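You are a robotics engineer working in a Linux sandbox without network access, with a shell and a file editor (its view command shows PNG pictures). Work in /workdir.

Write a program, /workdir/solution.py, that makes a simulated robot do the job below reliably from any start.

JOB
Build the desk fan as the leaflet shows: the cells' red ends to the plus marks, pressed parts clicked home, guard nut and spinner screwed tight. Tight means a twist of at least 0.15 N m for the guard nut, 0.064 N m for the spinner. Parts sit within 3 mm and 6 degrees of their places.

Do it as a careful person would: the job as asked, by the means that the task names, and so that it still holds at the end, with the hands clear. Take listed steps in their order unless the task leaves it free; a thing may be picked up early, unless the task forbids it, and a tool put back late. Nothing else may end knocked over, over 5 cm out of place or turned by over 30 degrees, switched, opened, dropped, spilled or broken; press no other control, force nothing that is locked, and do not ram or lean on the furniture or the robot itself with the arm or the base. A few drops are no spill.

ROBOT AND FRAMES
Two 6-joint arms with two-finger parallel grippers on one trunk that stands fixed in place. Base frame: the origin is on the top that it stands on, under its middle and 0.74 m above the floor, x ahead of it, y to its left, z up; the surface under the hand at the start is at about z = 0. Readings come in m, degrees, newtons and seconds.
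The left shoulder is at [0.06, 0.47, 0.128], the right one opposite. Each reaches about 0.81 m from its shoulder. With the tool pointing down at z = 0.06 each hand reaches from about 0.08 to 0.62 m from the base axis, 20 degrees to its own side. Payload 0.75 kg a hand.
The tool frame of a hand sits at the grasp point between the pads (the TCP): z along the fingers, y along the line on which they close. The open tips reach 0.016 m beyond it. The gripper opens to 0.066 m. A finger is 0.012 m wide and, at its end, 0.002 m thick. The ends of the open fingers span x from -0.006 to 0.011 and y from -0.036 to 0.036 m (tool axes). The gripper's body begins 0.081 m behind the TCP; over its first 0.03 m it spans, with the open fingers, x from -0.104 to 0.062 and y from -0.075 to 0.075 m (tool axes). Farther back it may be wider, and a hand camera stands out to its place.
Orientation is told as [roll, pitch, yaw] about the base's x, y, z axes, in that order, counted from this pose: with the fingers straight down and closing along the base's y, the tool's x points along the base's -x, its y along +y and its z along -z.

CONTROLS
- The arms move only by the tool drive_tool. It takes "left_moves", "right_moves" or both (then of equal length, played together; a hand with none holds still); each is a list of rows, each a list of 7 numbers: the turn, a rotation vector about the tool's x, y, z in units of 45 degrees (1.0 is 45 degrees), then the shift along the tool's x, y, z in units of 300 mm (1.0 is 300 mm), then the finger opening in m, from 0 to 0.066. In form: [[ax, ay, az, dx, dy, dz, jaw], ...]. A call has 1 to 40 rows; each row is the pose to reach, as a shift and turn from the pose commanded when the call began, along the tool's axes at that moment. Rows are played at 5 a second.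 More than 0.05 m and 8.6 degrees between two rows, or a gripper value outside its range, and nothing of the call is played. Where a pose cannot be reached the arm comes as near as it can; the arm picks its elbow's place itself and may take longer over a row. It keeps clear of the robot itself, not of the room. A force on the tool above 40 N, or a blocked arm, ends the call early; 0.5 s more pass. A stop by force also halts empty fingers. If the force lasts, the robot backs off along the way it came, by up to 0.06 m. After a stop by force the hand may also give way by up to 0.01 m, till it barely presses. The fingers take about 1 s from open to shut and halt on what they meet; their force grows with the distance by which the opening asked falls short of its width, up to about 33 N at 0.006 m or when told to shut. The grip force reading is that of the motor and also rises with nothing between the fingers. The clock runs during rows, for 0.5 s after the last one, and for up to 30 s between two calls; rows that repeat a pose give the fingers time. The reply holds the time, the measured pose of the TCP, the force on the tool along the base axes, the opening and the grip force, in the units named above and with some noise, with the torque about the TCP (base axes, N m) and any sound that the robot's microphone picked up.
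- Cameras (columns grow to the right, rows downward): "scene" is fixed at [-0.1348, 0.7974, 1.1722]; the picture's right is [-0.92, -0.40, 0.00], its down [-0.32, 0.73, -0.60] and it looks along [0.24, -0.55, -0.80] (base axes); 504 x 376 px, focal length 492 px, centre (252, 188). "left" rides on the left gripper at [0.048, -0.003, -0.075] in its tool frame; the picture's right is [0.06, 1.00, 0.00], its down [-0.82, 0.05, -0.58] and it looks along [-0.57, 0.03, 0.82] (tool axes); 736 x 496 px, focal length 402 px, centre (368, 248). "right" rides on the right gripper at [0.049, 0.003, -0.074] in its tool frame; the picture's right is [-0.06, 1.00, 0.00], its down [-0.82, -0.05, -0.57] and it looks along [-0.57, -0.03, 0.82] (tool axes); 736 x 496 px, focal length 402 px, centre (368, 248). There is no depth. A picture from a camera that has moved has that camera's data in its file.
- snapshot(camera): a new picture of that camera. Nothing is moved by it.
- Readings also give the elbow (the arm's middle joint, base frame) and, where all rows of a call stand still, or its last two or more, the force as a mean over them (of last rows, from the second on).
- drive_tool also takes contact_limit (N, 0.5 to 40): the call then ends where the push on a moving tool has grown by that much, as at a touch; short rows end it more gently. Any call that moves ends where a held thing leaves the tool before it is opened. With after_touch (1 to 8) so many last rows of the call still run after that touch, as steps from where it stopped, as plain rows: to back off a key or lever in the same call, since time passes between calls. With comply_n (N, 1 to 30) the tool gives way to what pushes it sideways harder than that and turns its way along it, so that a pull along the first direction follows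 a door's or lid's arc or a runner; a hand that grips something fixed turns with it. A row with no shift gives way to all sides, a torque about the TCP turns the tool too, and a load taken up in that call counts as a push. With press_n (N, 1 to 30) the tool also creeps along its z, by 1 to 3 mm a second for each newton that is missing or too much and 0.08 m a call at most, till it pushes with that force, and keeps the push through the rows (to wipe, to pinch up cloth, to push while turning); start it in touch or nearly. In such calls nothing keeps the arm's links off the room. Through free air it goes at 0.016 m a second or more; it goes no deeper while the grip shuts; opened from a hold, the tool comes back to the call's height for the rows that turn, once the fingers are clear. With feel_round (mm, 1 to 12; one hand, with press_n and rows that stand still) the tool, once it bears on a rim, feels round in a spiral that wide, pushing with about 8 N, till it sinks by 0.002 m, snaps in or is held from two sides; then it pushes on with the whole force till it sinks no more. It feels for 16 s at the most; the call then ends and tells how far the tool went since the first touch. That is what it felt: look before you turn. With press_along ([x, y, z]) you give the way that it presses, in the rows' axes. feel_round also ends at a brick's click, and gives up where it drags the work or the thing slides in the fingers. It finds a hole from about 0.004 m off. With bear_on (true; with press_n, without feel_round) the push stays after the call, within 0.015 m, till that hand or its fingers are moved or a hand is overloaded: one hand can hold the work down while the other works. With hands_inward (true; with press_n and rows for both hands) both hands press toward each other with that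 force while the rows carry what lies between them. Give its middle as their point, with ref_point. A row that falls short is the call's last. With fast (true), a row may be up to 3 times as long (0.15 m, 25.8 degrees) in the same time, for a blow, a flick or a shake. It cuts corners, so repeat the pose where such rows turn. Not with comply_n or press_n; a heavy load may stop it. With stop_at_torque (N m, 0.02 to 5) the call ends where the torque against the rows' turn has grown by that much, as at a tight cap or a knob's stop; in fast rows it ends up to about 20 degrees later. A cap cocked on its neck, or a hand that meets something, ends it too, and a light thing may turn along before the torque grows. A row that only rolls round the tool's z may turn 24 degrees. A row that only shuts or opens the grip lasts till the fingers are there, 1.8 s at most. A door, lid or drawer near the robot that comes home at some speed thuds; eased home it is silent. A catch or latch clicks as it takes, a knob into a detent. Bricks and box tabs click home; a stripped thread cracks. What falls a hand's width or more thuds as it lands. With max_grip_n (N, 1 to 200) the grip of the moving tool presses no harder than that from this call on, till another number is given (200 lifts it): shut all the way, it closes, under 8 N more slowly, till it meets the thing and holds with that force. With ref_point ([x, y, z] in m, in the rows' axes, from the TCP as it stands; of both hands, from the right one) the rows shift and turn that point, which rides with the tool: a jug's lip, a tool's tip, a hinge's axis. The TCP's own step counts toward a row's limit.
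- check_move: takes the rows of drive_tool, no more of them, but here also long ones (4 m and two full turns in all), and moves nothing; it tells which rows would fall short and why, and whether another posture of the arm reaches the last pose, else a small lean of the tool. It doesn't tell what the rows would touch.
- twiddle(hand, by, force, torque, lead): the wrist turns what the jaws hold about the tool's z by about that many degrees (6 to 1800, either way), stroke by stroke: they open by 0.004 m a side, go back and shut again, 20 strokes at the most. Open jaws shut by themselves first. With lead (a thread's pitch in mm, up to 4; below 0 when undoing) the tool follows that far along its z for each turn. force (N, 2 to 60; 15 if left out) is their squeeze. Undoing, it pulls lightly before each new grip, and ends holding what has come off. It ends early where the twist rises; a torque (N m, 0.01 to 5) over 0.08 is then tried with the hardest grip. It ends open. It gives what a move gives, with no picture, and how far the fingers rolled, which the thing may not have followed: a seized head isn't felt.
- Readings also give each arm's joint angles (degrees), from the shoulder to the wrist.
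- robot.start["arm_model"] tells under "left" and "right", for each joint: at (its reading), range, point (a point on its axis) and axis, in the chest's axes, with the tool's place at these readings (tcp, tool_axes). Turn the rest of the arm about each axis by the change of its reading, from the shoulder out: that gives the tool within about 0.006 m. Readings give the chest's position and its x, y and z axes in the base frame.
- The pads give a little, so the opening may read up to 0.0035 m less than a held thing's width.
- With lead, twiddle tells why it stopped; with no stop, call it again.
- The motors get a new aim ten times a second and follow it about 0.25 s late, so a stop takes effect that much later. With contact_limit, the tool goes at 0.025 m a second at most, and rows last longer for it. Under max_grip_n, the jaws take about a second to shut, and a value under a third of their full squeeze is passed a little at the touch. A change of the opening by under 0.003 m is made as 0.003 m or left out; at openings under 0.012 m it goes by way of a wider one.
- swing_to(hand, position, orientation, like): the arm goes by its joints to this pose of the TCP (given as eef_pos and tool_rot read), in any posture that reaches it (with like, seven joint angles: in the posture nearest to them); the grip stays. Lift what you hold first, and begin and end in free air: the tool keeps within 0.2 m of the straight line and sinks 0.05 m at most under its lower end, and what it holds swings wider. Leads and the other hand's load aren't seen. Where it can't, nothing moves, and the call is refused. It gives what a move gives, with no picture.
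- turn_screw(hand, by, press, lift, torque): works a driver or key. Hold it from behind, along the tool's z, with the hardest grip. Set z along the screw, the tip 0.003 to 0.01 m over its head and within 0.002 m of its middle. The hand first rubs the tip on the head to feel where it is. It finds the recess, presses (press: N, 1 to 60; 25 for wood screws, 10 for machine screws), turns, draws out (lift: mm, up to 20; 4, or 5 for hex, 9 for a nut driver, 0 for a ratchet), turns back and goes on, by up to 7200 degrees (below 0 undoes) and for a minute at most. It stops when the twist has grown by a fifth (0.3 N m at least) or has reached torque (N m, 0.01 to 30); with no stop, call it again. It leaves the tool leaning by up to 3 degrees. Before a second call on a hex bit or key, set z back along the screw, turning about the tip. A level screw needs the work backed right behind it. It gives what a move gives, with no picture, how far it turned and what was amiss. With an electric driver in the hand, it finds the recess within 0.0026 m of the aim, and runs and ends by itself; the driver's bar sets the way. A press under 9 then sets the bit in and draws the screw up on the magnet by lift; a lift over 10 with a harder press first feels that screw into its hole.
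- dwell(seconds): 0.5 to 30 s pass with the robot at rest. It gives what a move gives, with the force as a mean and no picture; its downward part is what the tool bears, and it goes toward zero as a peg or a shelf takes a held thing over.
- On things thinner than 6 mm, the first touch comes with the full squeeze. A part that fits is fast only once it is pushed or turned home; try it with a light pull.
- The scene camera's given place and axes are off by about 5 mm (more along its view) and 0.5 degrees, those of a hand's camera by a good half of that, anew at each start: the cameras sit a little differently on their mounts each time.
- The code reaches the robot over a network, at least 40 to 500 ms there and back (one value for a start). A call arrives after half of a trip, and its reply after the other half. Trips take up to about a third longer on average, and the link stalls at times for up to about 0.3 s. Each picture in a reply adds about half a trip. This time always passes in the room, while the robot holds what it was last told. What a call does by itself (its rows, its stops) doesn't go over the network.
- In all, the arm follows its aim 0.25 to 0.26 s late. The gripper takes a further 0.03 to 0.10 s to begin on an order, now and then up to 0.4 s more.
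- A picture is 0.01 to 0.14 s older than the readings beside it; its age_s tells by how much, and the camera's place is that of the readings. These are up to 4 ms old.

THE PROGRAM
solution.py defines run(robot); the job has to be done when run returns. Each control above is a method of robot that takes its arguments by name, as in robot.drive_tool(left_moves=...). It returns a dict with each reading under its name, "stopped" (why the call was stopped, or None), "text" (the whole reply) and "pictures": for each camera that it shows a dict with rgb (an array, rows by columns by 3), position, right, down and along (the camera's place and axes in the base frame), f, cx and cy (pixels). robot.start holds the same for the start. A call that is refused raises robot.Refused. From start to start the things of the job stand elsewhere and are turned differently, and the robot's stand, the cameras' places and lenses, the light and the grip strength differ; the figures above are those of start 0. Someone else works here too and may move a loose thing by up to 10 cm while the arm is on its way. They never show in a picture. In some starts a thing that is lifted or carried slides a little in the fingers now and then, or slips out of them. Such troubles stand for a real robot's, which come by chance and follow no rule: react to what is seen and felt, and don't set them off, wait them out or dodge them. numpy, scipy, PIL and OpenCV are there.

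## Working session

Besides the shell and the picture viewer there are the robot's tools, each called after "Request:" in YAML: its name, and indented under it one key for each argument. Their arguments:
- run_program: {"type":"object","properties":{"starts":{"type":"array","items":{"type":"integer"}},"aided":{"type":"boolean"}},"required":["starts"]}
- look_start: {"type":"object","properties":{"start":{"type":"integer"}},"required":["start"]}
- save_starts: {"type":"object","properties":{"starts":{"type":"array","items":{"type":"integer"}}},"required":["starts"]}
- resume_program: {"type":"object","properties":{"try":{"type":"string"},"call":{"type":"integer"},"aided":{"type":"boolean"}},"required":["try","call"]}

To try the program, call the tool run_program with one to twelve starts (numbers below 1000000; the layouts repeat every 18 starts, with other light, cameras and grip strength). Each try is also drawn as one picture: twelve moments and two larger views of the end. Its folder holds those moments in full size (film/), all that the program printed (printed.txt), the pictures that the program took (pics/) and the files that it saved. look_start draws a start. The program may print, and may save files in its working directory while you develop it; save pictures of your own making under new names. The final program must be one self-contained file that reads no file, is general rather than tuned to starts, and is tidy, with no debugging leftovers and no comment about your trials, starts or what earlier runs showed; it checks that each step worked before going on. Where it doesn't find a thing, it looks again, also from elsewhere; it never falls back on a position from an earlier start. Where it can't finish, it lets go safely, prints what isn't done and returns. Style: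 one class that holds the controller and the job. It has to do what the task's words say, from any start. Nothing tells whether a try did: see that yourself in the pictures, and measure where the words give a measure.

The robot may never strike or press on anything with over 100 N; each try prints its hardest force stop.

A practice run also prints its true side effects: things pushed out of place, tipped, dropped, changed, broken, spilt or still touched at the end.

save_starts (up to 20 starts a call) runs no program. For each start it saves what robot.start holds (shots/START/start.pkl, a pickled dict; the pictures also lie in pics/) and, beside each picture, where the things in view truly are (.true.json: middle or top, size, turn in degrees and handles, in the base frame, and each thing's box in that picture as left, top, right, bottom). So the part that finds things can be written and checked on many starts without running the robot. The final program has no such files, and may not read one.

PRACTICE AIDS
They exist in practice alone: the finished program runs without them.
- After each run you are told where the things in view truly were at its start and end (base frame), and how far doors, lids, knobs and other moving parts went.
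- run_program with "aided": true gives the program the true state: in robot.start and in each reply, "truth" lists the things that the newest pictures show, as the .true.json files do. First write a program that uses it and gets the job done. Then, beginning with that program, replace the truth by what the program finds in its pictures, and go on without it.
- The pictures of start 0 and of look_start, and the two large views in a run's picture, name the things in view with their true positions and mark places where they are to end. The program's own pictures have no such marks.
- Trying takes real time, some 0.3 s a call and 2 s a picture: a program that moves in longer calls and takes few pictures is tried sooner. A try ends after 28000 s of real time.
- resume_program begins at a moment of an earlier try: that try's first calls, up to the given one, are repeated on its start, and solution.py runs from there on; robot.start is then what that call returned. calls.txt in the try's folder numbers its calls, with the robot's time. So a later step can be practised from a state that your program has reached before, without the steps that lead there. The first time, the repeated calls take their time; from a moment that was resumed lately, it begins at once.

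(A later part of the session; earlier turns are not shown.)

```bash
cd /workdir; cat src/10_geometry.py src/20_solids.py
```

```text
"""Builds the desk fan with two arms, guided by the hand cameras.

Lengths are in mm and angles in degrees, unless a name says otherwise. A pose is a 4 x 4 matrix.
"""
from contextlib import suppress
from itertools import chain, product, takewhile
from types import SimpleNamespace

import cv2
import numpy as np
from scipy.ndimage import gaussian_filter, map_coordinates, maximum_filter
from scipy.spatial import ConvexHull
from scipy.spatial.transform import Rotation

# ---------------------------------------------------------------- poses

UP = np.array([0.0, 0.0, 1.0])


def pose(rot=None, at=(0, 0, 0)):
    out = np.eye(4)
    if rot is not None:
        out[:3, :3] = rot
    out[:3, 3] = at
    return out


def shift(x=0.0, y=0.0, z=0.0):
    return pose(at=(x, y, z))


def spin(vector):
    """The turn given by a rotation vector."""
    return pose(cv2.Rodrigues(np.radians(np.asarray(vector, float)))[0])


def rot_x(angle):
    return spin((angle, 0, 0))


def rot_y(angle):
    return spin((0, angle, 0))


def rot_z(angle):
    return spin((0, 0, angle))


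def inverse(t):
    return pose(t[:3, :3].T, -t[:3, :3].T @ t[:3, 3])


def carry(t, points):
    return np.asarray(points, float) @ t[:3, :3].T + t[:3, 3]


def turn_of(t):
    axis = np.array([t[2, 1] - t[1, 2], t[0, 2] - t[2, 0], t[1, 0] - t[0, 1]]) / 2
    cosine = (t[0, 0] + t[1, 1] + t[2, 2] - 1) / 2
    if cosine < -0.99:
        return np.degrees(Rotation.from_matrix(t[:3, :3]).as_rotvec())
    return np.degrees(axis / np.sinc(np.arctan2(norm(axis), cosine) / np.pi))


def twist_of(t):
    """A pose as six numbers: its shift and its rotation vector."""
    return np.concatenate([t[:3, 3], turn_of(t)])


def from_twist(six):
    return pose(spin(six[3:])[:3, :3], six[:3])


def yaw_of(t):
    return np.degrees(np.arctan2(t[1, 0] - t[0, 1], t[0, 0] + t[1, 1]))


def bearing(vector):
    return np.degrees(np.arctan2(vector[1], vector[0]))


def tilt_of(t):
    return np.degrees(np.arccos(np.clip(t[2, 2], -1, 1)))


def adjoint(t):
    """Carries a small twist from the frame t to the frame in which t is given."""
    out, (x, y, z) = np.zeros((6, 6)), np.radians(t[:3, 3])
    out[:3, :3] = out[3:, 3:] = t[:3, :3]
    out[:3, 3:] = np.array([[0, -z, y], [z, 0, -x], [-y, x, 0]]) @ t[:3, :3]
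    return out


def upright(t, z=0.0):
    return shift(*t[:2, 3], z) @ rot_z(yaw_of(t))


def raised(t, height):
    return shift(z=height) @ t


def wrap(angle, period=360.0):
    return (angle + period / 2) % period - period / 2


def unit(vectors):
    vectors = np.asarray(vectors, float)
    return vectors / np.maximum(np.linalg.norm(vectors, axis=-1, keepdims=True), 1e-9)


def ramp(value, zero, one):
    return np.clip((value - zero) / (one - zero), 0, 1)


def norm(vector):
    return float(np.linalg.norm(vector))


# ---------------------------------------------------------------- solids
# A shape holds what a camera can see of a thing (edge samples, limbs of round faces) and what
# hides other things (convex hulls, tubes). An edge sample is a row of: point, tangent, the normals
# of the two faces that meet there, 1 if it shows as a crease, and the colour.

ANY, PALE, DARK, BLUE, RED, TEAL, ORANGE, MAT = range(8)
SAMPLE_STEP = 1.0


def shape(*pieces, edges=(), limbs=(), hulls=(), tubes=()):
    def stack(own, name, width):
        return np.vstack([np.reshape(own, (-1, width))] + [getattr(p, name) for p in pieces])
    edges = stack(edges, "edges", 14)
    middle = (edges[:, :3].min(0) + edges[:, :3].max(0)) / 2 if len(edges) else np.zeros(3)
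    return SimpleNamespace(edges=edges, limbs=stack(limbs, "limbs", 7), tubes=stack(tubes, "tubes", 6),
                           hulls=list(hulls) + [h for p in pieces for h in p.hulls], middle=middle,
                           size=np.linalg.norm(edges[:, :3] - middle, axis=1).max(initial=0))


def placed(piece, t):
    """The piece at another pose. Round faces and tubes only stand a pose that keeps z."""
    edges, limbs, tubes = piece.edges.copy(), piece.limbs.copy(), piece.tubes.copy()
    edges[:, :3] = carry(t, edges[:, :3])
    edges[:, 3:12] = (edges[:, 3:12].reshape(-1, 3) @ t[:3, :3].T).reshape(-1, 9)
    for rows, heights in ((limbs, [3, 5]), (tubes, [4, 5])):
        rows[:, :2] = rows[:, :2] @ t[:2, :2].T + t[:2, 3]
        rows[:, heights] += t[2, 3]
    return shape(edges=edges, limbs=limbs, tubes=tubes, hulls=[h @ inverse(t) for h in piece.hulls])


def repeated(piece, count):
    return shape(*[placed(piece, rot_z(360 * k / count)) for k in range(count)])


def line(start, end, normal_a=UP, normal_b=UP, colour=PALE, crease=True):
    start, end = np.array(start, float), np.array(end, float)
    count = max(1, int(norm(end - start) / SAMPLE_STEP))
    along = (np.arange(count)[:, None] + 0.5) / count
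    rest = np.r_[unit(end - start), unit(normal_a), unit(normal_b), crease, colour]
    return shape(edges=np.c_[start + along * (end - start), np.tile(rest, (count, 1))])


def rectangle(x0, x1, y0, y1, z):
    return [(x0, y0, z), (x1, y0, z), (x1, y1, z), (x0, y1, z)]


def outline(corners, colour=ANY):
    """The border of a flat mark that faces up."""
    return shape(*[line(a, b, colour=colour) for a, b in zip(corners, corners[1:] + corners[:1])])


def opening(x0, x1, y0, y1, z, slope=90.0, above=0.0):
    """The rim of a rectangular hole whose walls fall at `slope` below it and at `above` over it."""
    corners = np.array(rectangle(x0, x1, y0, y1, z), float)
    sides = []
    for a, b in zip(corners, np.roll(corners, -1, 0)):
        inward = np.cross(UP, unit(b - a))
        upper, lower = (UP * np.cos(s) + inward * np.sin(s) for s in np.radians([above, slope]))
        sides.append(line(a, b, upper, lower))
    return shape(*sides)


def solid(points, colour=PALE, seen=True, hides=True):
    """The convex hull of the points."""
    hull = ConvexHull(np.array(points, float))
    sides = []
    for face, (corners, others) in enumerate(zip(hull.simplices, hull.neighbors)):
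        for k, other in enumerate(others):
            a, b = hull.equations[face, :3], hull.equations[other, :3]
            if seen and other > face and a @ b < 0.9999:
                sides.append(line(*hull.points[np.delete(corners, k)], a, b, colour, a @ b < 0.88))
    planes = np.unique(np.round(hull.equations, 4), axis=0)
    return shape(*sides, hulls=[planes] if hides else [])


def box(x0, x1, y0, y1, z0, z1, **look):
    return solid(rectangle(x0, x1, y0, y1, z0) + rectangle(x0, x1, y0, y1, z1), **look)


def lathe(profile, colour=PALE, hides=True):
    """A body of revolution about z. The (radius, z) profile runs up its outside."""
    profile = np.array(profile, float)
    steps = unit(np.diff(profile, axis=0))
    normals = np.c_[steps[:, 1], -steps[:, 0]]
    rings, limbs, tubes = [], [], []
    for (radius, z), a, b in zip(profile[1:-1], normals[:-1], normals[1:]):
        angle = np.linspace(0, 2 * np.pi, max(8, int(2 * np.pi * radius / SAMPLE_STEP)), endpoint=False)
        c, s, one = np.cos(angle), np.sin(angle), np.ones_like(angle)
        rings.append(np.c_[radius * c, radius * s, z * one, -s, c, 0 * one, a[0] * c, a[0] * s, a[1] * one,
                           b[0] * c, b[0] * s, b[1] * one, (a @ b < 0.88) * one, colour * one])
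    bore = profile[:, 0].min()
    for low, high, normal in zip(profile[:-1], profile[1:], normals):
        if normal[0] > 0.3:
            limbs.append([0, 0, *low, *high, colour])
            if hides:
                tubes.append([0, 0, bore, min(low[0], high[0]), low[1], high[1]])
    return shape(edges=np.vstack(rings), limbs=limbs, tubes=tubes)


def limb_samples(limbs, eye):
    """Edge samples along the lines where the round faces turn away from the eye."""
    rows = [np.zeros((0, 14))]
    for x, y, r0, z0, r1, z1, colour in limbs:
        length = np.hypot(r1 - r0, z1 - z0)
        outward, upward = (z1 - z0) / length, (r0 - r1) / length
        cosine = (r0 - upward * (eye[2] - z0) / outward) / max(np.hypot(eye[0] - x, eye[1] - y), 1e-6)
        if abs(cosine) >= 1 or length < SAMPLE_STEP:
            continue
        along = ((np.arange(int(length / SAMPLE_STEP)) + 0.5) / int(length / SAMPLE_STEP))[:, None]
        for sign in (-1, 1):
            angle = np.arctan2(eye[1] - y, eye[0] - x) + sign * np.arccos(cosine)
            radial = np.array([np.cos(angle), np.sin(angle), 0])
            low, high = (x, y, z0) + r0 * radial, (x, y, z1) + r1 * radial
            normal, toward = outward * radial + upward * UP, 0.01 * unit(eye - low)
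            rest = np.r_[unit(high - low), normal + toward, normal - toward, 0, colour]
            rows.append(np.c_[low + along * (high - low), np.tile(rest, (len(along), 1))])
    return np.vstack(rows)


def hidden(piece, points, eye, grow=-0.15):
    """Which of the points the piece, grown by a margin, hides from the eye."""
    rays = eye - points
    covered = np.zeros(len(points), bool)
    toward = eye - piece.middle
    if not len(points) or toward @ toward - (unit(rays) @ toward).max() ** 2 > (piece.size + 5) ** 2:
        return covered
    for planes in piece.hulls:
        start = planes[:, :3] @ points.T + planes[:, 3:] - grow
        rate = planes[:, :3] @ rays.T
        cross = -start / np.where(np.abs(rate) < 1e-9, 1e-9, rate)
        enter = np.where(rate <= -1e-9, cross, 0).max(0)
        leave = np.where(rate > -1e-9, cross, 1).min(0)
        covered |= np.maximum(enter, 0) < np.minimum(leave, 1)
    rise = np.where(np.abs(rays[:, 2]) < 1e-9, 1e-9, rays[:, 2])
    flat = np.maximum((rays[:, :2] ** 2).sum(1), 1e-9)
    for x, y, inner, outer, z0, z1 in piece.tubes:
        ends = np.clip(np.sort([(z0 - grow - points[:, 2]) / rise, (z1 + grow - points[:, 2]) / rise], 0), 0, 1)
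        start = points[:, :2] - (x, y)
        nearest = np.clip(-(start * rays[:, :2]).sum(1) / flat, *ends)
        first, last, least = (np.hypot(*(start + t[:, None] * rays[:, :2]).T) for t in (*ends, nearest))
        covered |= (ends[0] < ends[1]) & (least < outer + grow) & (np.maximum(first, last) > inner - grow)
    return covered
```

```bash
cd /workdir; cat src/30_parts.py src/40_vision.py
```

```text
# ---------------------------------------------------------------- the kit
# Each part's frame has its origin under its middle and z up, as it stands on the mat and in the fan.

def rounded(half_x, half_y, corner, z):
    return [(sx * (half_x - corner + corner * np.cos(a)), sy * (half_y - corner + corner * np.sin(a)), z)
            for sx in (1, -1) for sy in (1, -1) for a in np.linspace(0, np.pi / 2, 6)]


def trimmed(piece, keep):
    """The piece with only those edge samples for which keep(x, y, z) holds."""
    piece.edges = piece.edges[keep(*piece.edges[:, :3].T)]
    return piece


def post(*steps, colour=PALE, base=0.0):
    """Round steps of (radius, top), one upon the other."""
    profile = [(0, base)]
    for radius, top in steps:
        profile += [(radius, profile[-1][1]), (radius, top)]
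    return lathe(profile + [(0, profile[-1][1])], colour)


def ring(inner, outer, z0, z1, colour=PALE):
    return lathe([(inner, z0 + 1), (inner, z0), (outer, z0), (outer, z1), (inner, z1), (inner, z0 + 1)], colour)


def circle(radius):
    return [(radius * np.cos(a), radius * np.sin(a), 0) for a in np.linspace(0, 2 * np.pi, 28, endpoint=False)]


def puck(radius, height, chamfer, colour):
    return lathe([(0, 0), (radius, 0), (radius, height - chamfer), (radius - chamfer, height), (0, height)], colour)


def foot_shape():
    top = 19.6
    plate = solid(rounded(62.0, 68.0, 10.3, 2.2) + rounded(62.0, 68.0, 10.3, top), hides=False)
    walls = [box(*b, 2, top, seen=False) for b in
             ((-62, -37.8, -58, 58), (37.8, 62, -58, 58), (-52, 52, -68, -57.3), (-52, 52, -2.6, 68))]
    marks = [outline(rectangle(x0, x1, y - half, y + half, 8.7))
             for y in (-43.4, -16.4) for x0, x1, half in ((2.6, 21.3, 6.9), (-18.0, -6.9, 1.1))]
    socket = shape(box(-16.2, 16.2, -12.2, 12.2, top, 33.5, hides=False), opening(-11.2, 11.2, -7.2, 7.2, 32.0, 90, 50),
                   repeated(shape(box(11.2, 16.2, -12.2, 12.2, top, 33, seen=False),
                                  box(-16.2, 16.2, 7.2, 12.2, top, 33, seen=False)), 2))
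    return shape(plate, *walls, opening(-37.8, 37.8, -57.3, -2.6, top), *marks, placed(socket, shift(0, 33.0)),
                 placed(post((2.8, 28.7), base=top, colour=ANY), shift(48.0, 54.0)))


def cell_shape():
    def barrel(x0, x1, colour):
        angles = np.linspace(0, 2 * np.pi, 28, endpoint=False)
        return solid([(x, 9.0 * np.cos(a), 9.0 + 9.0 * np.sin(a)) for x in (x0, x1) for a in angles], colour)

    def terminal(x, radius):
        return placed(outline(circle(radius)), shift(x, 0, 9) @ rot_y(90 * np.sign(x)))

    band = 23.1
    red = barrel(band, 31.0, RED)
    red.edges[red.edges[:, 0] < band + 1e-3, 13] = ANY
    return shape(trimmed(barrel(-31.9, band, BLUE), lambda x, y, z: x < band - 1e-3), red,
                 terminal(-32.3, 6.3), terminal(31.2, 5.1))


def lid_shape():
    return box(-39.7, 39.7, -29.3, 29.3, 4.6, 18.0)


def yoke_shape():
    low, high, fork = 14.8, 21.3, 45.7
    prongs = [trimmed(box(26.9, 34.9, *sorted((4.2 * s, 10.9 * s)), fork, 58.6), lambda x, y, z: z > fork + 1e-3)
              for s in (1, -1)]
    arm = trimmed(box(26.9, 34.9, -10.9, 10.9, high, fork),
                  lambda x, y, z: ((z < fork - 1e-3) | (np.abs(y) < 4)) & ((z > high + 1e-3) | (x < 28)))
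    bar = trimmed(box(-34.9, 34.9, -10.9, 10.9, low, high), lambda x, y, z: (z < high - 1e-3) | (np.abs(x) < 26))
    return shape(box(-11.2, 11.2, -6.7, 6.7, 0, low), bar, repeated(shape(arm, *prongs), 2))


def pod_shape():
    return shape(lathe([(0, 0), (22.3, 0), (25.9, 8.5), (25.9, 43.5), (24.9, 44.4), (0, 44.4)]),
                 repeated(box(25, 36.9, -4.0, 4.0, 19.4, 28.5), 2), box(-11.0, 11.0, -14.0, 14.0, 44.4, 46.3),
                 post((10.8, 58.3), base=46.3), post((2.5, 87.4), base=58.3, colour=ANY))


def back_guard_shape():
    ear = shape(trimmed(box(65, 84.7, -8.9, 8.9, 27.0, 31.7), lambda x, y, z: x > 66),
                placed(post((3.5, 35.2), (2.5, 43.7), base=31.7), shift(76.9)))
    return shape(ring(62.7, 66.0, 15.6, 31.7), lathe([(15, 0), (26.7, 0), (26.7, 2.7), (15, 2.7)]),
                 opening(-11.2, 11.2, -14.2, 14.2, 2.7), repeated(ear, 2))


def front_guard_ears():
    return repeated(placed(ring(3.7, 8.6, 0, 4.0), shift(77.0)), 2)


def front_guard_shape():
    return shape(ring(62.9, 66.1, 0, 12.0), post((18.9, 35.3), (4.7, 40.6), base=23.9), front_guard_ears())


def propeller_hub():
    return lathe([(2.5, 19), (2.5, 0), (14.0, 0), (14.0, 19.7), (2.5, 19.7), (2.5, 19)], TEAL)


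def propeller_shape():
    corners = np.array([(10.3, 10.1, 1.1), (29.2, 39.0, 0.9), (20.9, 50.4, 3.8), (9.0, 55.1, 6.3), (-4.0, 55.7, 8.4),
                        (-16.8, 53.2, 10.1), (-28.0, 46.8, 11.1), (-34.6, 34.6, 12.0), (-29.1, 34.5, 11.8),
                        (-20.0, 29.1, 11.9), (-13.5, 21.8, 11.8), (-6.9, 11.8, 11.9)])
    blade = [line(a, b, *(unit(np.cross(b - a, UP)) / 50 + s * UP for s in (1, -1)), TEAL)
             for a, b in zip(corners, corners[1:])]
    return shape(propeller_hub(), repeated(shape(*blade, solid(corners - 1.5 * UP, seen=False)), 3))


def knob_shape():
    return puck(11.0, 13.7, 1.2, DARK)


def nut_shape():
    return lathe([(11.2, 1), (11.2, 0), (19.1, 0), (19.1, 10.5), (12.3, 10.5), (11.2, 9.3), (11.2, 1)])


def spinner_shape():
    return puck(11.1, 16.0, 1.3, PALE)


def clip_shape():
    return puck(7.5, 14.0, 1.2, ORANGE)


def cap_shape():
    return puck(18.9, 9.9, 1.3, TEAL)


def block(half_x, half_y, top, corner=0.0, at=(0, 0)):
    """A bound of something, for keeping clear of it: an upright prism with round corners."""
    return [*at, half_x, half_y, corner, top]


def disc(radius, top, at=(0, 0)):
    return block(radius, radius, top, radius, at)


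def distances(blocks, t, points):
    """How far each point is from the nearest of the blocks, which stand at the pose t."""
    local = carry(inverse(t), points)[:, None]
    beyond = np.abs(local[..., :2] - blocks[:, :2]) - blocks[:, 2:4] + blocks[:, 4:5]
    flat = np.linalg.norm(np.maximum(beyond, 0), axis=2) + np.minimum(beyond.max(2), 0) - blocks[:, 4]
    beyond = np.stack([flat, local[..., 2] - blocks[:, 5]], -1)
    return (np.linalg.norm(np.maximum(beyond, 0), axis=2) + np.minimum(beyond.max(2), 0)).min(1)


def rim_points(blocks, step=12.0):
    """Points round the outline of the blocks, at their base."""
    points = []
    for x, y, half_x, half_y, corner, _ in blocks:
        angles = np.linspace(0, 2 * np.pi, 4 * int(np.ceil(max(half_x, half_y) * 1.6 / step)), endpoint=False)
        outward = np.c_[np.cos(angles), np.sin(angles)]
        square = np.clip(outward * 1.42, -1, 1) * (half_x - corner, half_y - corner)
        points.append(np.c_[(x, y) + square + corner * outward, 0 * angles])
    return np.vstack(points)


def grips(width, z, yaws=(0, 180), at=(0, 0), cost=0.0, lift=5.0, depth=0.0):
    """Ways to hold a part: how wide it is there, and the point between the fingers about which they lean.

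    That point rises by `lift` as they lean, and the tips reach beyond it by `depth`."""
    return [SimpleNamespace(width=width, tips=shift(*at, z) @ rot_z(yaw) @ DOWN, cost=cost, lift=lift, depth=depth)
            for yaw in yaws]


def kind(piece, colour, blocks, period, holds, seats=(), entry=0.0, top=None, parent="foot", probes=(), key=None,
         clicks=False, force=3, spring=0.0, thread=None, stall=5.0, perch=0.0, opening=12.0, rescues=(),
         axis=(0, 0, 0)):
    """What is known of a kind of part.

    period: the turn after which it looks the same (0 if round); seats: its poses in the foot's frame;
    entry: how far over its seat it first meets the fan; stall: how far over it a light push may leave it;
    perch: how far over its seat it rests till it clicks; top: the gap, height and yaw of fingers that press on it;
    force: the hardest push in N that it gets while it is held; spring: how far a spring at its -x end has to give;
    thread: its pitch and the twist in N m that it is tightened to; opening: how far the fingers open to leave it;
    probes: telling places and their colours; key: the small pieces by which alone its turn shows;
    rescues: more grips, for when it has fallen; axis: the one about which it is round, if not z."""
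    blocks = np.array(blocks, float)
    radius = (np.hypot(*(np.abs(blocks[:, :2]) + blocks[:, 2:4] - blocks[:, 4:5]).T) + blocks[:, 4]).max()
    return SimpleNamespace(shape=piece, built=piece, colour=colour, blocks=blocks, period=period, grips=holds,
                           seats=seats, entry=entry, top=top, parent=parent, probes=probes, key=key, clicks=clicks,
                           force=force, spring=spring, thread=thread, stall=stall, perch=perch, opening=opening,
                           rescues=list(rescues), topple=120 if rescues and period < 360 else 40,
                           axis=np.array(axis if period else UP),
                           turns=range(0, 360, period or 20), count=max(len(seats), 1), height=blocks[:, 5].max(),
                           radius=radius, core=blocks[0, 2:4].min(), rim=rim_points(blocks))


def on_axis(z, x=0.0):
    return shift(x, 33, z)


DOWN = np.diag([-1.0, 1.0, -1.0, 1.0])
TIPS = shift(3, 0, 17)
ALL_ROUND = range(0, 360, 20)
CRADLE = 4.0
KIT = {
    "foot": kind(foot_shape(), PALE, [block(62, 68, 20, 10), block(17, 13, 34, at=(0, 33)), disc(4, 30, (48, 54))], 360,
                 grips(24.4, 23, at=(0, 33))),
    "cell": kind(cell_shape(), BLUE, [block(33, 9.2, 18)], 360, grips(18.2, 7, lift=-3),
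                 [shift(0, -43.5, 11), shift(0, -16.5, 11)], 11, (40, 18, 90), clicks=True, force=15, spring=0.9, stall=3.5,
                 perch=2, opening=5, axis=(1, 0, 0), probes=[((27.5, 0, 16), RED), ((-24, 0, 16), BLUE)],
                 rescues=[hold for x in (-22, -12, 12, 22) for hold in grips(18.2, 7, at=(x, 0), cost=abs(x) / 6, lift=-3)]),
    "lid": kind(lid_shape(), PALE, [block(40, 29.5, 19)], 180, grips(59, 10),
                [shift(0, -30, 15)], 7, (20, 18, 0), clicks=True, force=23, probes=[((0, 0, 18), PALE)]),
    "knob": kind(knob_shape(), DARK, [disc(11, 14)], 0, grips(22, 6, ALL_ROUND),
                 [shift(48, 54, 22)], 10, (4, 13.7, 0), clicks=True, force=23, probes=[((0, 4, 14), DARK)],
                 rescues=grips(22, 8, lift=0, depth=3)),
    "yoke": kind(yoke_shape(), PALE, [block(35, 11, 59)], 180, grips(21.6, 15),
                 [on_axis(21)], 16, (4, 21.3, 0), clicks=True, force=27, stall=7,
                 rescues=[hold for x in (31, -31) for hold in grips(8, 37, (90, 270), (x, 0), 2, lift=0, depth=5)]),
    "pod": kind(pod_shape(), PALE, [disc(26, 45), block(37, 4, 27), disc(11, 88)], 180,
                grips(52, 28) + grips(52, 28, (30, 150, 210, 330), cost=4),
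                [on_axis(47.8)], 15, (38, 44.4, 0), "yoke", clicks=True, force=27, stall=7,
                rescues=grips(52, 37, (60, 75, 90, 105, 120, 240, 255, 270, 285, 300), lift=0, depth=5)),
    "back guard": kind(back_guard_shape(), PALE, [disc(66, 32), block(85, 9, 45)], 180,
                       grips(3.2, 20, at=(0, 64.4)) + grips(3.2, 20, at=(0, -64.4)),
                       [on_axis(91.3)], 15, (38, 2.7, 0), "pod", stall=3.5, probes=[((0, 0, 1), MAT)]),
    "nut": kind(nut_shape(), PALE, [disc(19, 11)], 0, grips(38, 3, ALL_ROUND),
                [on_axis(94.3)], 14, (28, 10.5, 0), "pod", thread=(1.25, 0.17), stall=10, opening=10),
    "propeller": kind(propeller_shape(), TEAL, [disc(16, 20), disc(57, 13)], 120, grips(28, 12.5, range(52, 360, 60)),
                      [on_axis(108.3)], 28, (16, 19.7, 0), "pod", force=7, stall=6),
    "spinner": kind(spinner_shape(), PALE, [disc(11, 16)], 0, grips(22, 6, ALL_ROUND),
                    [on_axis(127.9)], 9, (4, 16, 0), "pod", thread=(0.84, 0.09), stall=7, opening=10,
                    probes=[((0, 0, 16), PALE)], rescues=grips(22, 9, lift=0, depth=3)),
    "front guard": kind(front_guard_shape(), PALE, [disc(66, 30), disc(19, 42), block(86, 9, 5)], 180,
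                        grips(37.8, 30) + grips(37.8, 30, (20, 160, 200, 340), cost=6),
                        [on_axis(123.0)], 14, (20, 35.3, 0), "back guard", stall=2.5, probes=[((0, 10, 35), PALE)],
                        key=front_guard_ears()),
    "clip": kind(clip_shape(), ORANGE, [disc(7.5, 14)], 0, grips(15, 6, ALL_ROUND),
                 [on_axis(127.2, 77), on_axis(127.2, -77)], 9, None, "back guard", clicks=True, stall=5.5, perch=2.2,
                 rescues=grips(15, 8, lift=0, depth=2)),
    "cap": kind(cap_shape(), TEAL, [disc(19, 10)], 0, grips(38, 2.5, ALL_ROUND),
                [on_axis(158.8)], 7, (10, 9.9, 0), "front guard", clicks=True, force=23, probes=[((0, 0, 10), TEAL)]),
}
for kind_name, kind_of_part in KIT.items():
    kind_of_part.name = kind_name
# Once on its shaft the propeller may turn, so only its hub is looked for, and its blades may hide anything.
KIT["propeller"].built = shape(propeller_hub(), tubes=[(0, 0, 14, 56, 1, 12)])


# ---------------------------------------------------------------- pictures
# A view is a picture with its lens and the pose of its camera (x right, y down, z along).
# A body is a shape with a pose; `free` says whether a fit may move it.

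def body(piece, t, free=True, seen=True, grow=-0.15):
    return SimpleNamespace(shape=piece, pose=t, free=free, seen=seen, grow=grow)


def make_view(picture, balance=(1, 1, 1)):
    """The view in a picture, its colours multiplied by the white balance. Blown highlights stay white."""
    axes = np.column_stack([picture["right"], picture["down"], picture["along"]])
    camera = pose(Rotation.from_matrix(axes).as_matrix(), 1000 * np.asarray(picture["position"]))
    raw = cv2.GaussianBlur(np.asarray(picture["rgb"], np.float32), (0, 0), 0.6)
    image = raw * np.float32(balance)
    image = np.minimum(image + ramp(raw, 235, 252) * (image.max(2, keepdims=True) - image), 255)
    return SimpleNamespace(image=image, focal=picture["f"], pose=camera, read=camera.copy(), free=True, mask=None,
                           centre=np.array([picture["cx"], picture["cy"]]) - 0.5, responses={}, classes=None)


def colour_scores(rgb):
    """How well each colour class, along a new last axis, suits the pixels: 0 to 1."""
    r, g, b = (np.log(rgb[..., k] + 12.0) for k in range(3))
    top = rgb.max(-1)
    green = np.minimum(g - r, 1.6 * (g - b) + 0.04)
    spread = np.maximum(np.maximum(r, g), b) - np.minimum(np.minimum(r, g), b)
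    plain = ramp(spread, 0.42, 0.25) * ramp(green, 0.22, 0.10)
    return np.stack([np.ones_like(top),
                     plain * ramp(top, 35, 60),
                     np.maximum(plain * ramp(top, 170, 120), ramp(top, 70, 45) * ramp(green, 0.5, 0.25)),
                     ramp(b - g, 0.15, 0.3) * ramp(b - r, 0.25, 0.45),
                     ramp(r - g, 0.4, 0.65) * ramp(g - b, 0.4, 0.25),
                     ramp(b - r, 0.2, 0.4) * ramp(np.abs(b - g - 0.03), 0.22, 0.12),
                     np.maximum(ramp(r - g, 0.12, 0.3), ramp(rgb[..., 0], 235, 250)) * ramp(g - b, 0.2, 0.4),
                     ramp(green, 0.10, 0.22)], -1)


def project(view, points):
    local = carry(inverse(view.pose), points)
    return view.focal * local[..., :2] / np.maximum(local[..., 2:], 1.0) + view.centre


def cast(view, pixels, z=0.0):
    """Where the rays through the pixels meet the level z."""
    pixels = np.asarray(pixels, float)
    rays = np.concatenate([(pixels - view.centre) / view.focal, np.ones_like(pixels[..., :1])], -1)
    rays = rays @ view.pose[:3, :3].T
    return view.pose[:3, 3] + rays * ((z - view.pose[2, 3]) / np.minimum(rays[..., 2:], -0.05))


def visible_edges(view, item, others, most=500, border=3):
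    """The body's edge samples that the view should show, with where they lie in the picture."""
    to_camera = inverse(view.pose) @ item.pose
    eye = inverse(to_camera)[:3, 3]
    rows = np.vstack([item.shape.edges, limb_samples(item.shape.limbs, eye)])
    sight = unit(eye - rows[:, :3])
    facing = np.c_[(rows[:, 6:9] * sight).sum(1), (rows[:, 9:12] * sight).sum(1)]
    contour = (facing[:, 0] > 0) != (facing[:, 1] > 0)
    local = carry(to_camera, rows[:, :3])
    pixels = view.focal * local[:, :2] / np.maximum(local[:, 2:], 1.0) + view.centre
    size = np.array(view.image.shape[1::-1])
    keep = contour | ((facing.min(1) > 0.08) & (rows[:, 12] > 0))
    keep &= (local[:, 2] > 15) & (pixels > border).all(1) & (pixels < size - 1 - border).all(1)
    keep &= np.abs((rows[:, 3:6] * sight).sum(1)) < 0.96
    index = np.flatnonzero(keep)
    if view.mask is not None and border >= 0:
        index = index[view.mask[pixels[index, 1].astype(int), pixels[index, 0].astype(int)] == 0]
    if len(index) > 2 * most:
        index = index[np.linspace(0, len(index) - 1, 2 * most).astype(int)]
    index = index[~hidden(item.shape, rows[index, :3] + 0.3 * sight[index], eye)]
    for other in others:
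        if other is not item and len(index):
            to_other = inverse(other.pose) @ item.pose
            points = carry(to_other, rows[index, :3] + 0.3 * sight[index])
            index = index[~hidden(other.shape, points, carry(to_other, eye), other.grow)]
    if len(index) > most:
        index = index[np.linspace(0, len(index) - 1, most).astype(int)]
    rows, local = rows[index], local[index]
    across = np.cross(local, rows[:, 3:6] @ to_camera[:3, :3].T)
    outward = ((rows[:, 6:9] + rows[:, 9:12]) @ to_camera[:3, :3].T * across).sum(1)
    normals = unit(across[:, :2]) * np.where(outward < 0, -1, 1)[:, None]
    return SimpleNamespace(points=rows[:, :3], pixels=pixels[index], normals=normals, contour=contour[index],
                           colours=rows[:, 13].astype(int), index=index)


def edge_candidates(view, samples, reach, best=4):
    """For each sample the steps in colour near it: their offsets along its normal and their worth."""
    step = 0.5 if reach <= 6 else 1.0
    side = int(round(2 / step))
    offsets = np.arange(-reach - 3, reach + 3.01, step)
    tangents = samples.normals[:, ::-1] * (1, -1)
    grid = (samples.pixels[:, None] + offsets[:, None] * samples.normals[:, None]).astype(np.float32)
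    strip = sum(cv2.remap(view.image, grid + (k * tangents[:, None]).astype(np.float32), None, cv2.INTER_LINEAR,
                          borderMode=cv2.BORDER_REPLICATE) for k in (-2, -1, 0, 1, 2)) / 5
    gap = int(round(1 / step))
    before, after = np.roll(strip, gap, 1), np.roll(strip, -gap, 1)
    slope = np.linalg.norm(after - before, axis=2)
    strength = slope / np.sqrt((before + after).mean(2) / 200 + 0.25)
    left, right = np.roll(slope, 1, 1), np.roll(slope, -1, 1)
    peak = (slope > left) & (slope >= right) & (np.abs(offsets) <= reach)
    fine = offsets + step * 0.5 * (left - right) / np.minimum(left + right - 2 * slope, -1e-6)
    suits = np.take_along_axis(colour_scores(strip), samples.colours[:, None, None], 2)[..., 0]
    inside, outside = np.roll(suits, side, 1), np.roll(suits, -side, 1)
    plain = (samples.colours == ANY)[:, None]
    fitting = np.where(samples.contour[:, None] & ~plain, inside * (1 - 0.5 * outside), 0.6 * inside * outside)
    worth = peak * fitting * ramp(strength, 4, 10) * (0.3 + 0.7 * ramp(strength, 8, 45))
    order = np.argsort(-worth, axis=1)[:, :best]
    return np.take_along_axis(np.where(peak, fine, 0), order, 1), np.take_along_axis(worth, order, 1)


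def measure(view, item, others, reach, most=500):
    samples = visible_edges(view, item, others, most)
    if len(samples.points) < 4:
        return None
    offsets, samples.worth = edge_candidates(view, samples, reach)
    samples.targets = (samples.pixels * samples.normals).sum(1)[:, None] + offsets
    samples.view, samples.body = view, item
    return samples


def misfit(samples, blur):
    """Each sample's distance in pixels to the edge it most likely belongs to, and its weight."""
    pixels = project(samples.view, carry(samples.body.pose, samples.points))
    gaps = samples.targets - (pixels * samples.normals).sum(1)[:, None]
    likely = samples.worth * np.exp(-0.5 * (gaps / blur) ** 2)
    sharp = likely ** 2
    return (sharp * gaps).sum(1) / (sharp.sum(1) + 1e-12), likely.max(1) / (likely.max(1) + 0.25)


def sensitivities(samples):
    """How the samples move in the picture with small twists of their body and of the camera."""
    view = samples.view
    to_camera = inverse(view.pose) @ samples.body.pose
    local = carry(to_camera, samples.points)
    depth = local[:, 2:]
    pull = view.focal / depth * np.c_[samples.normals, -(samples.normals * local[:, :2]).sum(1) / depth[:, 0]]
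    own = pull @ to_camera[:3, :3]
    return (np.c_[own, np.radians(np.cross(samples.points, own))],
            -np.c_[pull, np.radians(np.cross(local, pull))])


def tie(first, second, expected, sigmas, about=None):
    """A belief that `second`, seen from `first` (None: the base), has the expected pose.

    The six sigmas hold in the frame `about`, which is given in the axes of `second`."""
    return SimpleNamespace(first=first, second=second, expected=expected, sigmas=np.asarray(sigmas, float),
                           about=np.eye(4) if about is None else about)


def fit(pairs, ties, others=(), reaches=(12, 6, 3), most=500):
    """Moves the free views and bodies until the edges of each (view, body) pair match the picture.

    Each pair's quality, the share of its samples that lie on an edge, comes back in a list."""
    nodes = [n for pair in pairs for n in pair] + [n for t in ties for n in (t.first, t.second) if n is not None]
    free = list({id(n): n for n in nodes if n.free}.values())
    slot = {id(n): slice(6 * k, 6 * k + 6) for k, n in enumerate(free)}
    others = list({id(b): b for b in [b for _, b in pairs] + list(others)}.values())
    found = []
    for reach in reaches:
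        found = [measure(view, item, others, reach, most) for view, item in pairs]
        for blur in np.maximum(reach * np.array([0.7, 0.55, 0.4, 0.3, 0.24, 0.2]), 0.6):
            matrix, vector = 1e-4 * np.eye(6 * len(free)), np.zeros(6 * len(free))
            terms = []
            for samples in filter(None, found):
                gaps, weights = misfit(samples, blur)
                scale = np.sqrt(weights) / (1.0 + 1.5 * blur)
                terms.append((gaps, scale, zip((samples.body, samples.view), sensitivities(samples))))
            for t in ties:
                between = (t.second.pose if t.first is None else inverse(t.first.pose) @ t.second.pose) @ t.about
                slopes = ((t.second, adjoint(inverse(t.about))), (t.first, -adjoint(inverse(between))))
                terms.append((-twist_of(inverse(t.expected @ t.about) @ between), 1 / t.sigmas, slopes))
            for gaps, scale, slopes in terms:
                rows = np.zeros((len(gaps), len(vector)))
                for node, slope in slopes:
                    if id(node) in slot:
                        rows[:, slot[id(node)]] += slope * scale[:, None]
                matrix += rows.T @ rows
                vector += rows.T @ (gaps * scale)
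            change = np.linalg.solve(matrix, vector)
            for node in free:
                node.pose = node.pose @ from_twist(change[slot[id(node)]])
    for node in free:
        node.doubt = np.linalg.inv(matrix)[slot[id(node)], slot[id(node)]]
    return [quality(samples) for samples in found]


def quality(samples):
    if samples is None:
        return SimpleNamespace(share=0.0, outline=0.0, count=0, samples=None)
    weights = misfit(samples, 1.0)[1] > 0.3
    return SimpleNamespace(share=weights.mean(), count=len(weights), samples=samples,
                           outline=(weights & samples.contour).sum() / max(samples.contour.sum(), 1))


def edge_responses(view, colour, scale):
    """A coarse map, for each of 16 directions, of where that colour ends toward that direction."""
    if (colour, scale) not in view.responses:
        small = cv2.resize(view.image, None, fx=1 / scale, fy=1 / scale, interpolation=cv2.INTER_AREA)
        level = colour_scores(small)[..., colour].astype(np.float32)
        if colour == PALE:
            level = level * (0.4 + 0.6 * small.mean(2) / 200)
        slopes = [cv2.Sobel(level, cv2.CV_32F, *order) / 4 for order in ((1, 0), (0, 1))]
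        size, heading = np.hypot(*slopes), np.arctan2(-slopes[1], -slopes[0])
        size = ramp(size, 0.04, 0.35)
        if view.mask is not None:
            size = size * (cv2.resize(view.mask, small.shape[1::-1], interpolation=cv2.INTER_AREA) == 0)
        maps = [size * np.maximum(np.cos(heading - k * np.pi / 8), 0) ** 6 for k in range(16)]
        view.responses[colour, scale] = np.stack([
            cv2.GaussianBlur(cv2.dilate(np.uint8(255 * m), np.ones((3, 3))), (0, 0), 0.8) for m in maps])
    return view.responses[colour, scale]


def shift_worths(view, item, others, reach, scale=2, most=120):
    """How well the body's contours lie on the picture, for each shift by a multiple of `scale` pixels."""
    samples, span = visible_edges(view, item, others, 4 * most), int(np.ceil(reach / scale))
    index = np.flatnonzero(samples.contour & (samples.colours != ANY))
    total = np.zeros((2 * span + 1, 2 * span + 1), np.float32)
    if len(index) < 12:
        return total
    index = index[np.linspace(0, len(index) - 1, min(most, len(index))).astype(int)]
    headings = np.round(np.arctan2(*samples.normals[index, ::-1].T) * 8 / np.pi).astype(int) % 16
    for colour, heading, (x, y) in zip(samples.colours[index], headings, ((samples.pixels[index] + 0.5) / scale).astype(int)):
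        x0, y0 = max(x - span, 0), max(y - span, 0)
        patch = edge_responses(view, colour, scale)[heading, y0:y + span + 1, x0:x + span + 1]
        total[y0 - y + span:, x0 - x + span:][:patch.shape[0], :patch.shape[1]] += patch
    return total / 255 / len(index)


def best_shift(view, item, others, reach):
    """The shift in pixels that lays the body's contours best on the picture, and how well."""
    worths = shift_worths(view, item, others, reach)
    row, column = np.unravel_index(worths.argmax(), worths.shape)
    return (np.array([column, row]) - len(worths) // 2) * 2.0 * worths.any(), float(worths.max())
```

```bash
cd /workdir; cat src/45_search.py
```

```text
# ---------------------------------------------------------------- searching

WORK_AREA = np.array([(-50, -522), (690, 522)])


def classes_of(view):
    """Each pixel's colour class. What is neither mat nor coloured counts as pale."""
    if view.classes is None:
        scores = colour_scores(view.image)
        scores[..., [ANY, DARK]], scores[..., PALE] = 0, 0.45
        view.classes = scores.argmax(2).astype(np.uint8)
        mat = (view.classes == MAT) & (view.mask == 0)
        view.level = np.median(view.image[..., 1][mat]) if mat.any() else 100.0
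    return view.classes


def pixels_in_view(view, points):
    """The rows and columns of the points, and which of them the view shows."""
    columns, rows = np.round(project(view, points)).astype(int).T
    height, width = view.mask.shape
    shown = (rows >= 0) & (rows < height) & (columns >= 0) & (columns < width)
    shown &= (points - view.pose[:3, 3]) @ view.pose[:3, 2] > 15
    at = np.where(shown, rows, 0), np.where(shown, columns, 0)
    return at, shown & (view.mask[at] == 0)


def cover(view, things, margin=3):
    """The pixels that the things may hide."""
    mask = np.zeros(view.mask.shape, np.uint8)
    for thing in things:
        for bound in thing.kind.blocks:
            rim = rim_points([bound])
            points = carry(thing.pose, np.vstack([rim, rim + UP * bound[5]]))
            points = points[(points - view.pose[:3, 3]) @ view.pose[:3, 2] > 15]
            if len(points) > 2:
                corners = np.round(np.clip(project(view, points), -5000, 5000)).astype(np.int32)
                cv2.fillConvexPoly(mask, cv2.convexHull(corners), 1)
    return cv2.dilate(mask, np.ones((2 * margin + 1, 2 * margin + 1)))


def screens(things):
    """The things as bodies that only hide others."""
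    return [body(thing.kind.shape, thing.pose, free=False, grow=1.5) for thing in things]


def seeds(view, colour, known):
    """The middles of the patches of a colour that nothing known explains: (pixel, radius), the widest first."""
    classes = classes_of(view)
    patches = classes == colour
    if colour == PALE:
        _, holes, stats, _ = cv2.connectedComponentsWithStats(np.uint8(~patches & (view.mask == 0)), connectivity=4)
        patches = patches | (stats[holes, cv2.CC_STAT_AREA] < 900 * (view.focal / view.pose[2, 3]) ** 2)
    patches = np.uint8(patches & (view.mask == 0) & (cover(view, known) == 0))
    depth = cv2.distanceTransform(np.pad(patches, 1), cv2.DIST_L2, 5)[1:-1, 1:-1]
    rows, columns = np.nonzero((depth > 3) & (depth == cv2.dilate(depth, np.ones((7, 7)))))
    found = []
    for k in np.argsort(-depth[rows, columns]):
        pixel = np.array([columns[k], rows[k]])
        if all(norm(pixel - other) > 1.2 * radius + 3 for other, radius in found):
            found.append((pixel, depth[rows[k], columns[k]]))
    return found


def mat_round(view, point, radius):
    """The share of a circle round the point on which the mat shows."""
    at, shown = pixels_in_view(view, point + rim_points(np.array([disc(radius, 0)]), radius / 6))
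    return ((classes_of(view)[at] == MAT) & shown).sum() / max(shown.sum(), 8)


def shows_colour(view, at, colour):
    seen, bright = classes_of(view)[at], view.image[at].max(1) / view.level
    return {DARK: (seen == PALE) & (bright < 1.25), PALE: (seen == PALE) & (bright > 1.0)}.get(colour, seen == colour)


def shows_probes(view, sort, t):
    """Whether the telling places of a part at this pose have their colours."""
    for point, colour in sort.probes:
        at, shown = pixels_in_view(view, carry(t, point + rim_points(np.array([disc(2, 0)]), 2)))
        if shown.all() and shows_colour(view, at, colour).mean() < 0.25:
            return False
    return True


def free_standing(view, samples):
    """The share of the contour that has the mat, or something as dark, right beside it."""
    beside = (samples.pixels + 4 * samples.normals)[samples.contour]
    columns, rows = np.clip(np.round(beside).astype(int), 0, np.array(view.mask.shape[::-1]) - 1).T
    return np.mean((classes_of(view)[rows, columns] == MAT) | (view.image[rows, columns].max(1) < view.level))


def slide(view, item, others, reach):
    """Shifts a body over the mat, by so many pixels at most, to where it matches the picture best."""
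    middle = carry(item.pose, item.shape.middle)
    pixels, worth = best_shift(view, item, others, reach)
    item.pose = shift(*cast(view, project(view, middle) + pixels, middle[2]) - middle) @ item.pose
    return worth


def settle(view, sort, item, others):
    """Fits a part that stands on the mat or has fallen. Its pose comes back as the camera's reading has it."""
    level, lying = item.pose[2, 3], fallen(item.pose)
    stands = tie(None, item, upright(item.pose, level), (40, 40, 0.3, 0.1, 0.1, 30 if sort.period else 0.1))
    ties = [anyhow(sort, item, 1.5, 2) if lying else stands, tie(None, view, view.read, view.sigmas)]
    found = fit([(view, item)], ties, others, (10, 6, 3) if view.sigmas[3:].max() < 1 else (16, 12, 8, 5, 3))[0]
    seen = view.read @ inverse(view.pose) @ item.pose
    found.kind, found.pose = sort, seen if lying else upright(seen, level)
    found.good = found.count > 25 and found.share > 0.5 and (
        found.outline > 0.55 if lying else found.outline > 0.7 and shows_probes(view, sort, item.pose))
    found.score = found.good * (found.share + found.outline - 1.1)
    found.sighting = sighting(found.samples) if found.good and found.share > 0.6 and found.count > 60 else None
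    view.pose = view.read.copy()
    return found


def keyed(view, sort, t):
    """The pose of a part, turned about its axis to where the view shows its key."""
    view.pose, view.free, tries = view.read.copy(), False, [(0.55, 0.0)]
    for turn in range(-20, 21, 4) if sort.key else ():
        item = body(sort.key, t @ rot_z(turn))
        found = fit([(view, item)], [tie(None, item, item.pose, (0.4, 0.4, 0.4, 0.2, 0.2, 3))])[0]
        tries.append((found.share * (found.count > 60), yaw_of(inverse(t) @ item.pose)))
    view.free = True
    return t @ rot_z(max(tries)[1])


def try_kind(view, sort, point, scale, others):
    """The best fit of a kind of part near a point, or None. The view has `scale` pixels to a mm there."""
    starts = []
    for yaw in np.arange(0, sort.period or 1, 15):
        item = body(sort.shape, shift(*point[:2]) @ rot_z(yaw))
        starts.append((slide(view, item, others, scale * (8 + sort.radius - 0.8 * sort.core)), item))
    starts.sort(key=lambda start: -start[0])
    least = max(0.3 if sort.period else 0.65, 0.7 * starts[0][0])
    fits = [settle(view, sort, item, others) for worth, item in starts[:4 if sort.period == 360 else 2] if worth > least]
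    fits = [f for f in fits if f.good and shown_share(view, f) > 0.6 and free_standing(view, f.samples) > 0.4]
    return max(fits, key=lambda found: found.score, default=None)


def shown_share(view, thing):
    return pixels_in_view(view, carry(thing.pose, thing.kind.shape.edges[::5, :3]))[1].mean()


def mat_beside(view, t):
    """How much mat shows along the two sides of a cell: none if it lies in its cradle."""
    at, shown = pixels_in_view(view, carry(t, [(x, y, 4) for x in (-15, -5, 5, 15) for y in (-14, 14)]))
    return ((classes_of(view)[at] == MAT) & shown).sum() / max(shown.sum(), 1)


def hunt(view, names, known):
    """The parts of the named kinds that the view shows, beside those that are known."""
    finds = []
    for colour in {hue(KIT[name]) for name in names}:
        for pixel, radius in seeds(view, colour, known):
            others = screens(known + finds)
            if finds and cover(view, finds)[pixel[1], pixel[0]]:
                continue
            fits = []
            for name in names:
                sort = KIT[name]
                point = cast(view, pixel, min(sort.blocks[0, 5] / 2, 20))
                scale = view.focal / carry(inverse(view.pose), point)[2]
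                if (hue(sort) == colour and scale > 0.6
                        and 0.55 * sort.core - 1 < radius / scale < 1.4 * sort.core + 3
                        and (WORK_AREA[0] < point[:2]).all() and (point[:2] < WORK_AREA[1]).all()
                        and mat_round(view, point, 1.1 * sort.radius + 6) > 0.4):
                    fits.append(try_kind(view, sort, point, scale, others))
            if any(fits):
                finds.append(max(filter(None, fits), key=lambda found: found.score))
    return finds


# ---------------------------------------------------------------- fallen parts
# A part that has been dropped may lie on its side, lean on something or rest on the fan.

def lattice(low, high, step):
    return np.stack(np.meshgrid(*map(np.arange, low, high, (step,) * 3), indexing="ij"), -1).astype(float)


def fallen(t):
    return tilt_of(t) > 0.01 or t[2, 3] > CRADLE + 0.01


def hardly_fallen(t):
    return tilt_of(t) < 7 and t[2, 3] < CRADLE + 3


def anyhow(sort, item, mm, degrees):
    """A belief that a part lies about as it does. A round one has no cause to turn about its axis."""
    return tie(None, item, item.pose, np.r_[mm, mm, mm, np.where(sort.axis, 0.1, degrees)], shift(*sort.shape.middle))


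def levelled(sort, t):
    """The pose of a round part, turned about its axis until its y lies level."""
    middle = shift(*sort.shape.middle)
    return max((t @ middle @ spin(angle * sort.axis) @ inverse(middle) for angle in range(0, 360, 3)),
               key=lambda turned: turned[2, 2] - abs(turned[2, 1]))


def top_doubt(view, sort, t):
    """Above zero, the view shows a puck's hole where its plain top should be, or none where the hole should be."""
    facing = unit(view.pose[:3, 3] - carry(t, sort.shape.middle)) @ t[:3, 2]
    spots = [pixels_in_view(view, carry(t @ shift(z=sort.height * (facing > 0)), circle(radius))) for radius in (1, 4.8)]
    middle, rim = (np.median(view.image[at].sum(1)) + 1 for at, _ in spots)
    return facing ** 3 * (min(abs(1 - middle / rim), 0.2) - 0.08) * all(shown.all() for _, shown in spots)


def right_way_up(views, sort, t):
    """The pose of a part, turned over if it is a puck and the views show that it lies the other way round."""
    if sort.rescues and not sort.period and sum(top_doubt(view, sort, t) for view in views) > 0.006:
        return levelled(sort, t @ shift(z=sort.height) @ rot_y(180))
    return t


def hue(sort):
    return PALE if sort.colour == DARK else sort.colour


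def suspects(views, sort, known, near):
    """The places where the views agree on the part's colour and no known thing explains it, the likeliest first."""
    space, votes = lattice((*WORK_AREA[0], 6), (*WORK_AREA[1], 190), 6), -1
    for view in views:
        at, shown = pixels_in_view(view, space.reshape(-1, 3))
        unknown = cover(view, [thing for thing in known if thing.kind.colour == sort.colour])[at] == 0
        votes = votes + np.where(classes_of(view)[at] == MAT, -9, shows_colour(view, at, sort.colour) & unknown) * shown
    heap = gaussian_filter(np.maximum(votes, 0.0).reshape(space.shape[:3]), min(sort.radius, 30) / 12, mode="constant")
    heap *= np.exp(-space[..., 2] / 150)
    peaks = (heap > 0.05) & (heap == maximum_filter(heap, 7))
    worth = np.minimum(heap[peaks], 0.5) * np.exp(-np.linalg.norm((space[peaks] - near)[:, :2], axis=1) / 150)
    return space[peaks][np.argsort(-worth)]


def lying_poses(views, sort, point):
    """The poses near a point in which a part's contours lie best on all the views, the best first."""
    span, scale = min(12 + sort.radius / 2, 30), 2 if sort.radius < 20 else 4
    shifts = lattice((-span,) * 3, (span + 1,) * 3, scale / 1.4).reshape(-1, 3)
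    moves = [(project(view, point + shifts) - project(view, point)).T[::-1] / scale for view in views]
    heart, options = shift(*-sort.shape.edges[:, :3].mean(0)), []
    for yaw, tilt, turn in product(range(0, max(sort.period, 180), 20), range(-sort.topple, sort.topple + 1, 20),
                                   range(0, sort.period % 360 or 1, 20)):
        item, total = body(sort.shape, shift(*point) @ rot_z(yaw) @ rot_y(tilt) @ rot_z(turn) @ heart), 0
        for view, move in zip(views, moves):
            worths = shift_worths(view, item, [], min(np.abs(move).max(), 40) * scale, scale, 60)
            total = total + map_coordinates(worths, move + len(worths) // 2, order=0)
        options.append((total.max(), shift(*shifts[total.argmax()]) @ item.pose))
    return [t for _, t in sorted(options, key=lambda option: -option[0])]


def fit_lying(views, sort, t, others):
    """Fits a part in any pose to several views at once: how well it fits, and its pose."""
    item = body(sort.shape, t)
    ties = [tie(None, view, view.read, view.sigmas) for view in views]
    finds = fit([(view, item) for view in views], ties + [anyhow(sort, item, 6, 15)], others, (10, 7, 5, 3), most=200)
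    for view in views:
        view.pose = view.read.copy()
    marks = sorted((found.share + found.outline) / 2 for found in finds if found.count > 25)[-3:]
    return np.mean(marks) if len(marks) > 1 else 0.0, levelled(sort, item.pose)


def at_rest(sort, t, things):
    """Whether a part at this pose would lie on the mat or on one of the things, and not be one of them."""
    points = carry(t, sort.shape.edges[:, :3])
    gaps = [points[:, 2].min()] + [distances(thing.kind.blocks, thing.pose, points).min() for thing in things]
    return gaps[0] > -4 and min(gaps) < 6 and not any(
        thing.kind is sort and norm(carry(thing.pose - t, sort.shape.middle)) < 1.2 * sort.core for thing in things)


def find_lying(views, sort, points, parts, fixtures):
    """The pose of a part that lies near one of the points, or None."""
    for point in points:
        fits = [fit_lying(views, sort, t, screens(parts)) for t in lying_poses(views, sort, point)[:8]]
        mark, t = max(((mark * at_rest(sort, t, parts + fixtures), t) for mark, t in fits),
                      key=lambda found: found[0] - tilt_of(found[1]) / 5000)
        if mark > 0.72:
            return right_way_up(views, sort, t)
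    return None


# ---------------------------------------------------------------- the mat
# A grid notes where bare mat has been seen, and where something that is not a part has covered it.

CELL = 3.0
GRID = np.stack(np.meshgrid(np.arange(0, 720, CELL), np.arange(-561, 561, CELL), 0.0, indexing="ij"), -1)[:, :, 0]


def read_mat(view, known):
    """The cells that the view shows bare, and those that it shows covered by something unknown."""
    at, shown = pixels_in_view(view, GRID.reshape(-1, 3))
    shown &= np.linalg.norm(GRID.reshape(-1, 3) - view.pose[:3, 3], axis=1) < 650
    shown &= cover(view, known, 5)[at] == 0
    mat = classes_of(view)[at] == MAT
    return (shown & mat).reshape(GRID.shape[:2]), (shown & ~mat).reshape(GRID.shape[:2])


def wedge(front, right, left):
    """The planes round the leaflet's stand, whose face leans back from its front edge."""
    return np.array([[-0.81, 0, 0.59, 0.81 * front], [0, 1, 0, -left], [0, -1, 0, right], [0, 0, 1, -270]])


def find_leaflet(covered):
    """The front, right and left bounds of the one large thing at the far side, or None."""
    middle = (GRID[..., 0] > 330) & (GRID[..., 0] < 680) & (np.abs(GRID[..., 1]) < 420)
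    whole = cv2.morphologyEx(np.uint8(covered & middle), cv2.MORPH_CLOSE, np.ones((15, 15)))
    cells = GRID[cv2.morphologyEx(whole, cv2.MORPH_OPEN, np.ones((21, 21))) > 0]
    if len(cells) < 1500:
        return None
    cells = cells[cells[:, 0] < cells[:, 0].min() + 60]
    return cells[:, 0].min(), cells[:, 1].min(), cells[:, 1].max()


def obstacle(bounds, t):
    return SimpleNamespace(kind=SimpleNamespace(blocks=bounds, rim=rim_points(bounds), colour=DARK), pose=t)


def find_fixtures(covered):
    """The low things on the mat that are no parts."""
    count, labels, stats, _ = cv2.connectedComponentsWithStats(cv2.morphologyEx(np.uint8(covered), cv2.MORPH_OPEN, np.ones((5, 5))))
    fixtures = []
    for label in range(1, count):
        middle, size, angle = cv2.minAreaRect(GRID[labels == label][:, :2].astype(np.float32))
        if max(size) < 130:
            fixtures.append(obstacle(np.array([block(*(np.array(size) + CELL) / 2, 12)]), shift(*middle) @ rot_z(angle)))
    return fixtures
```

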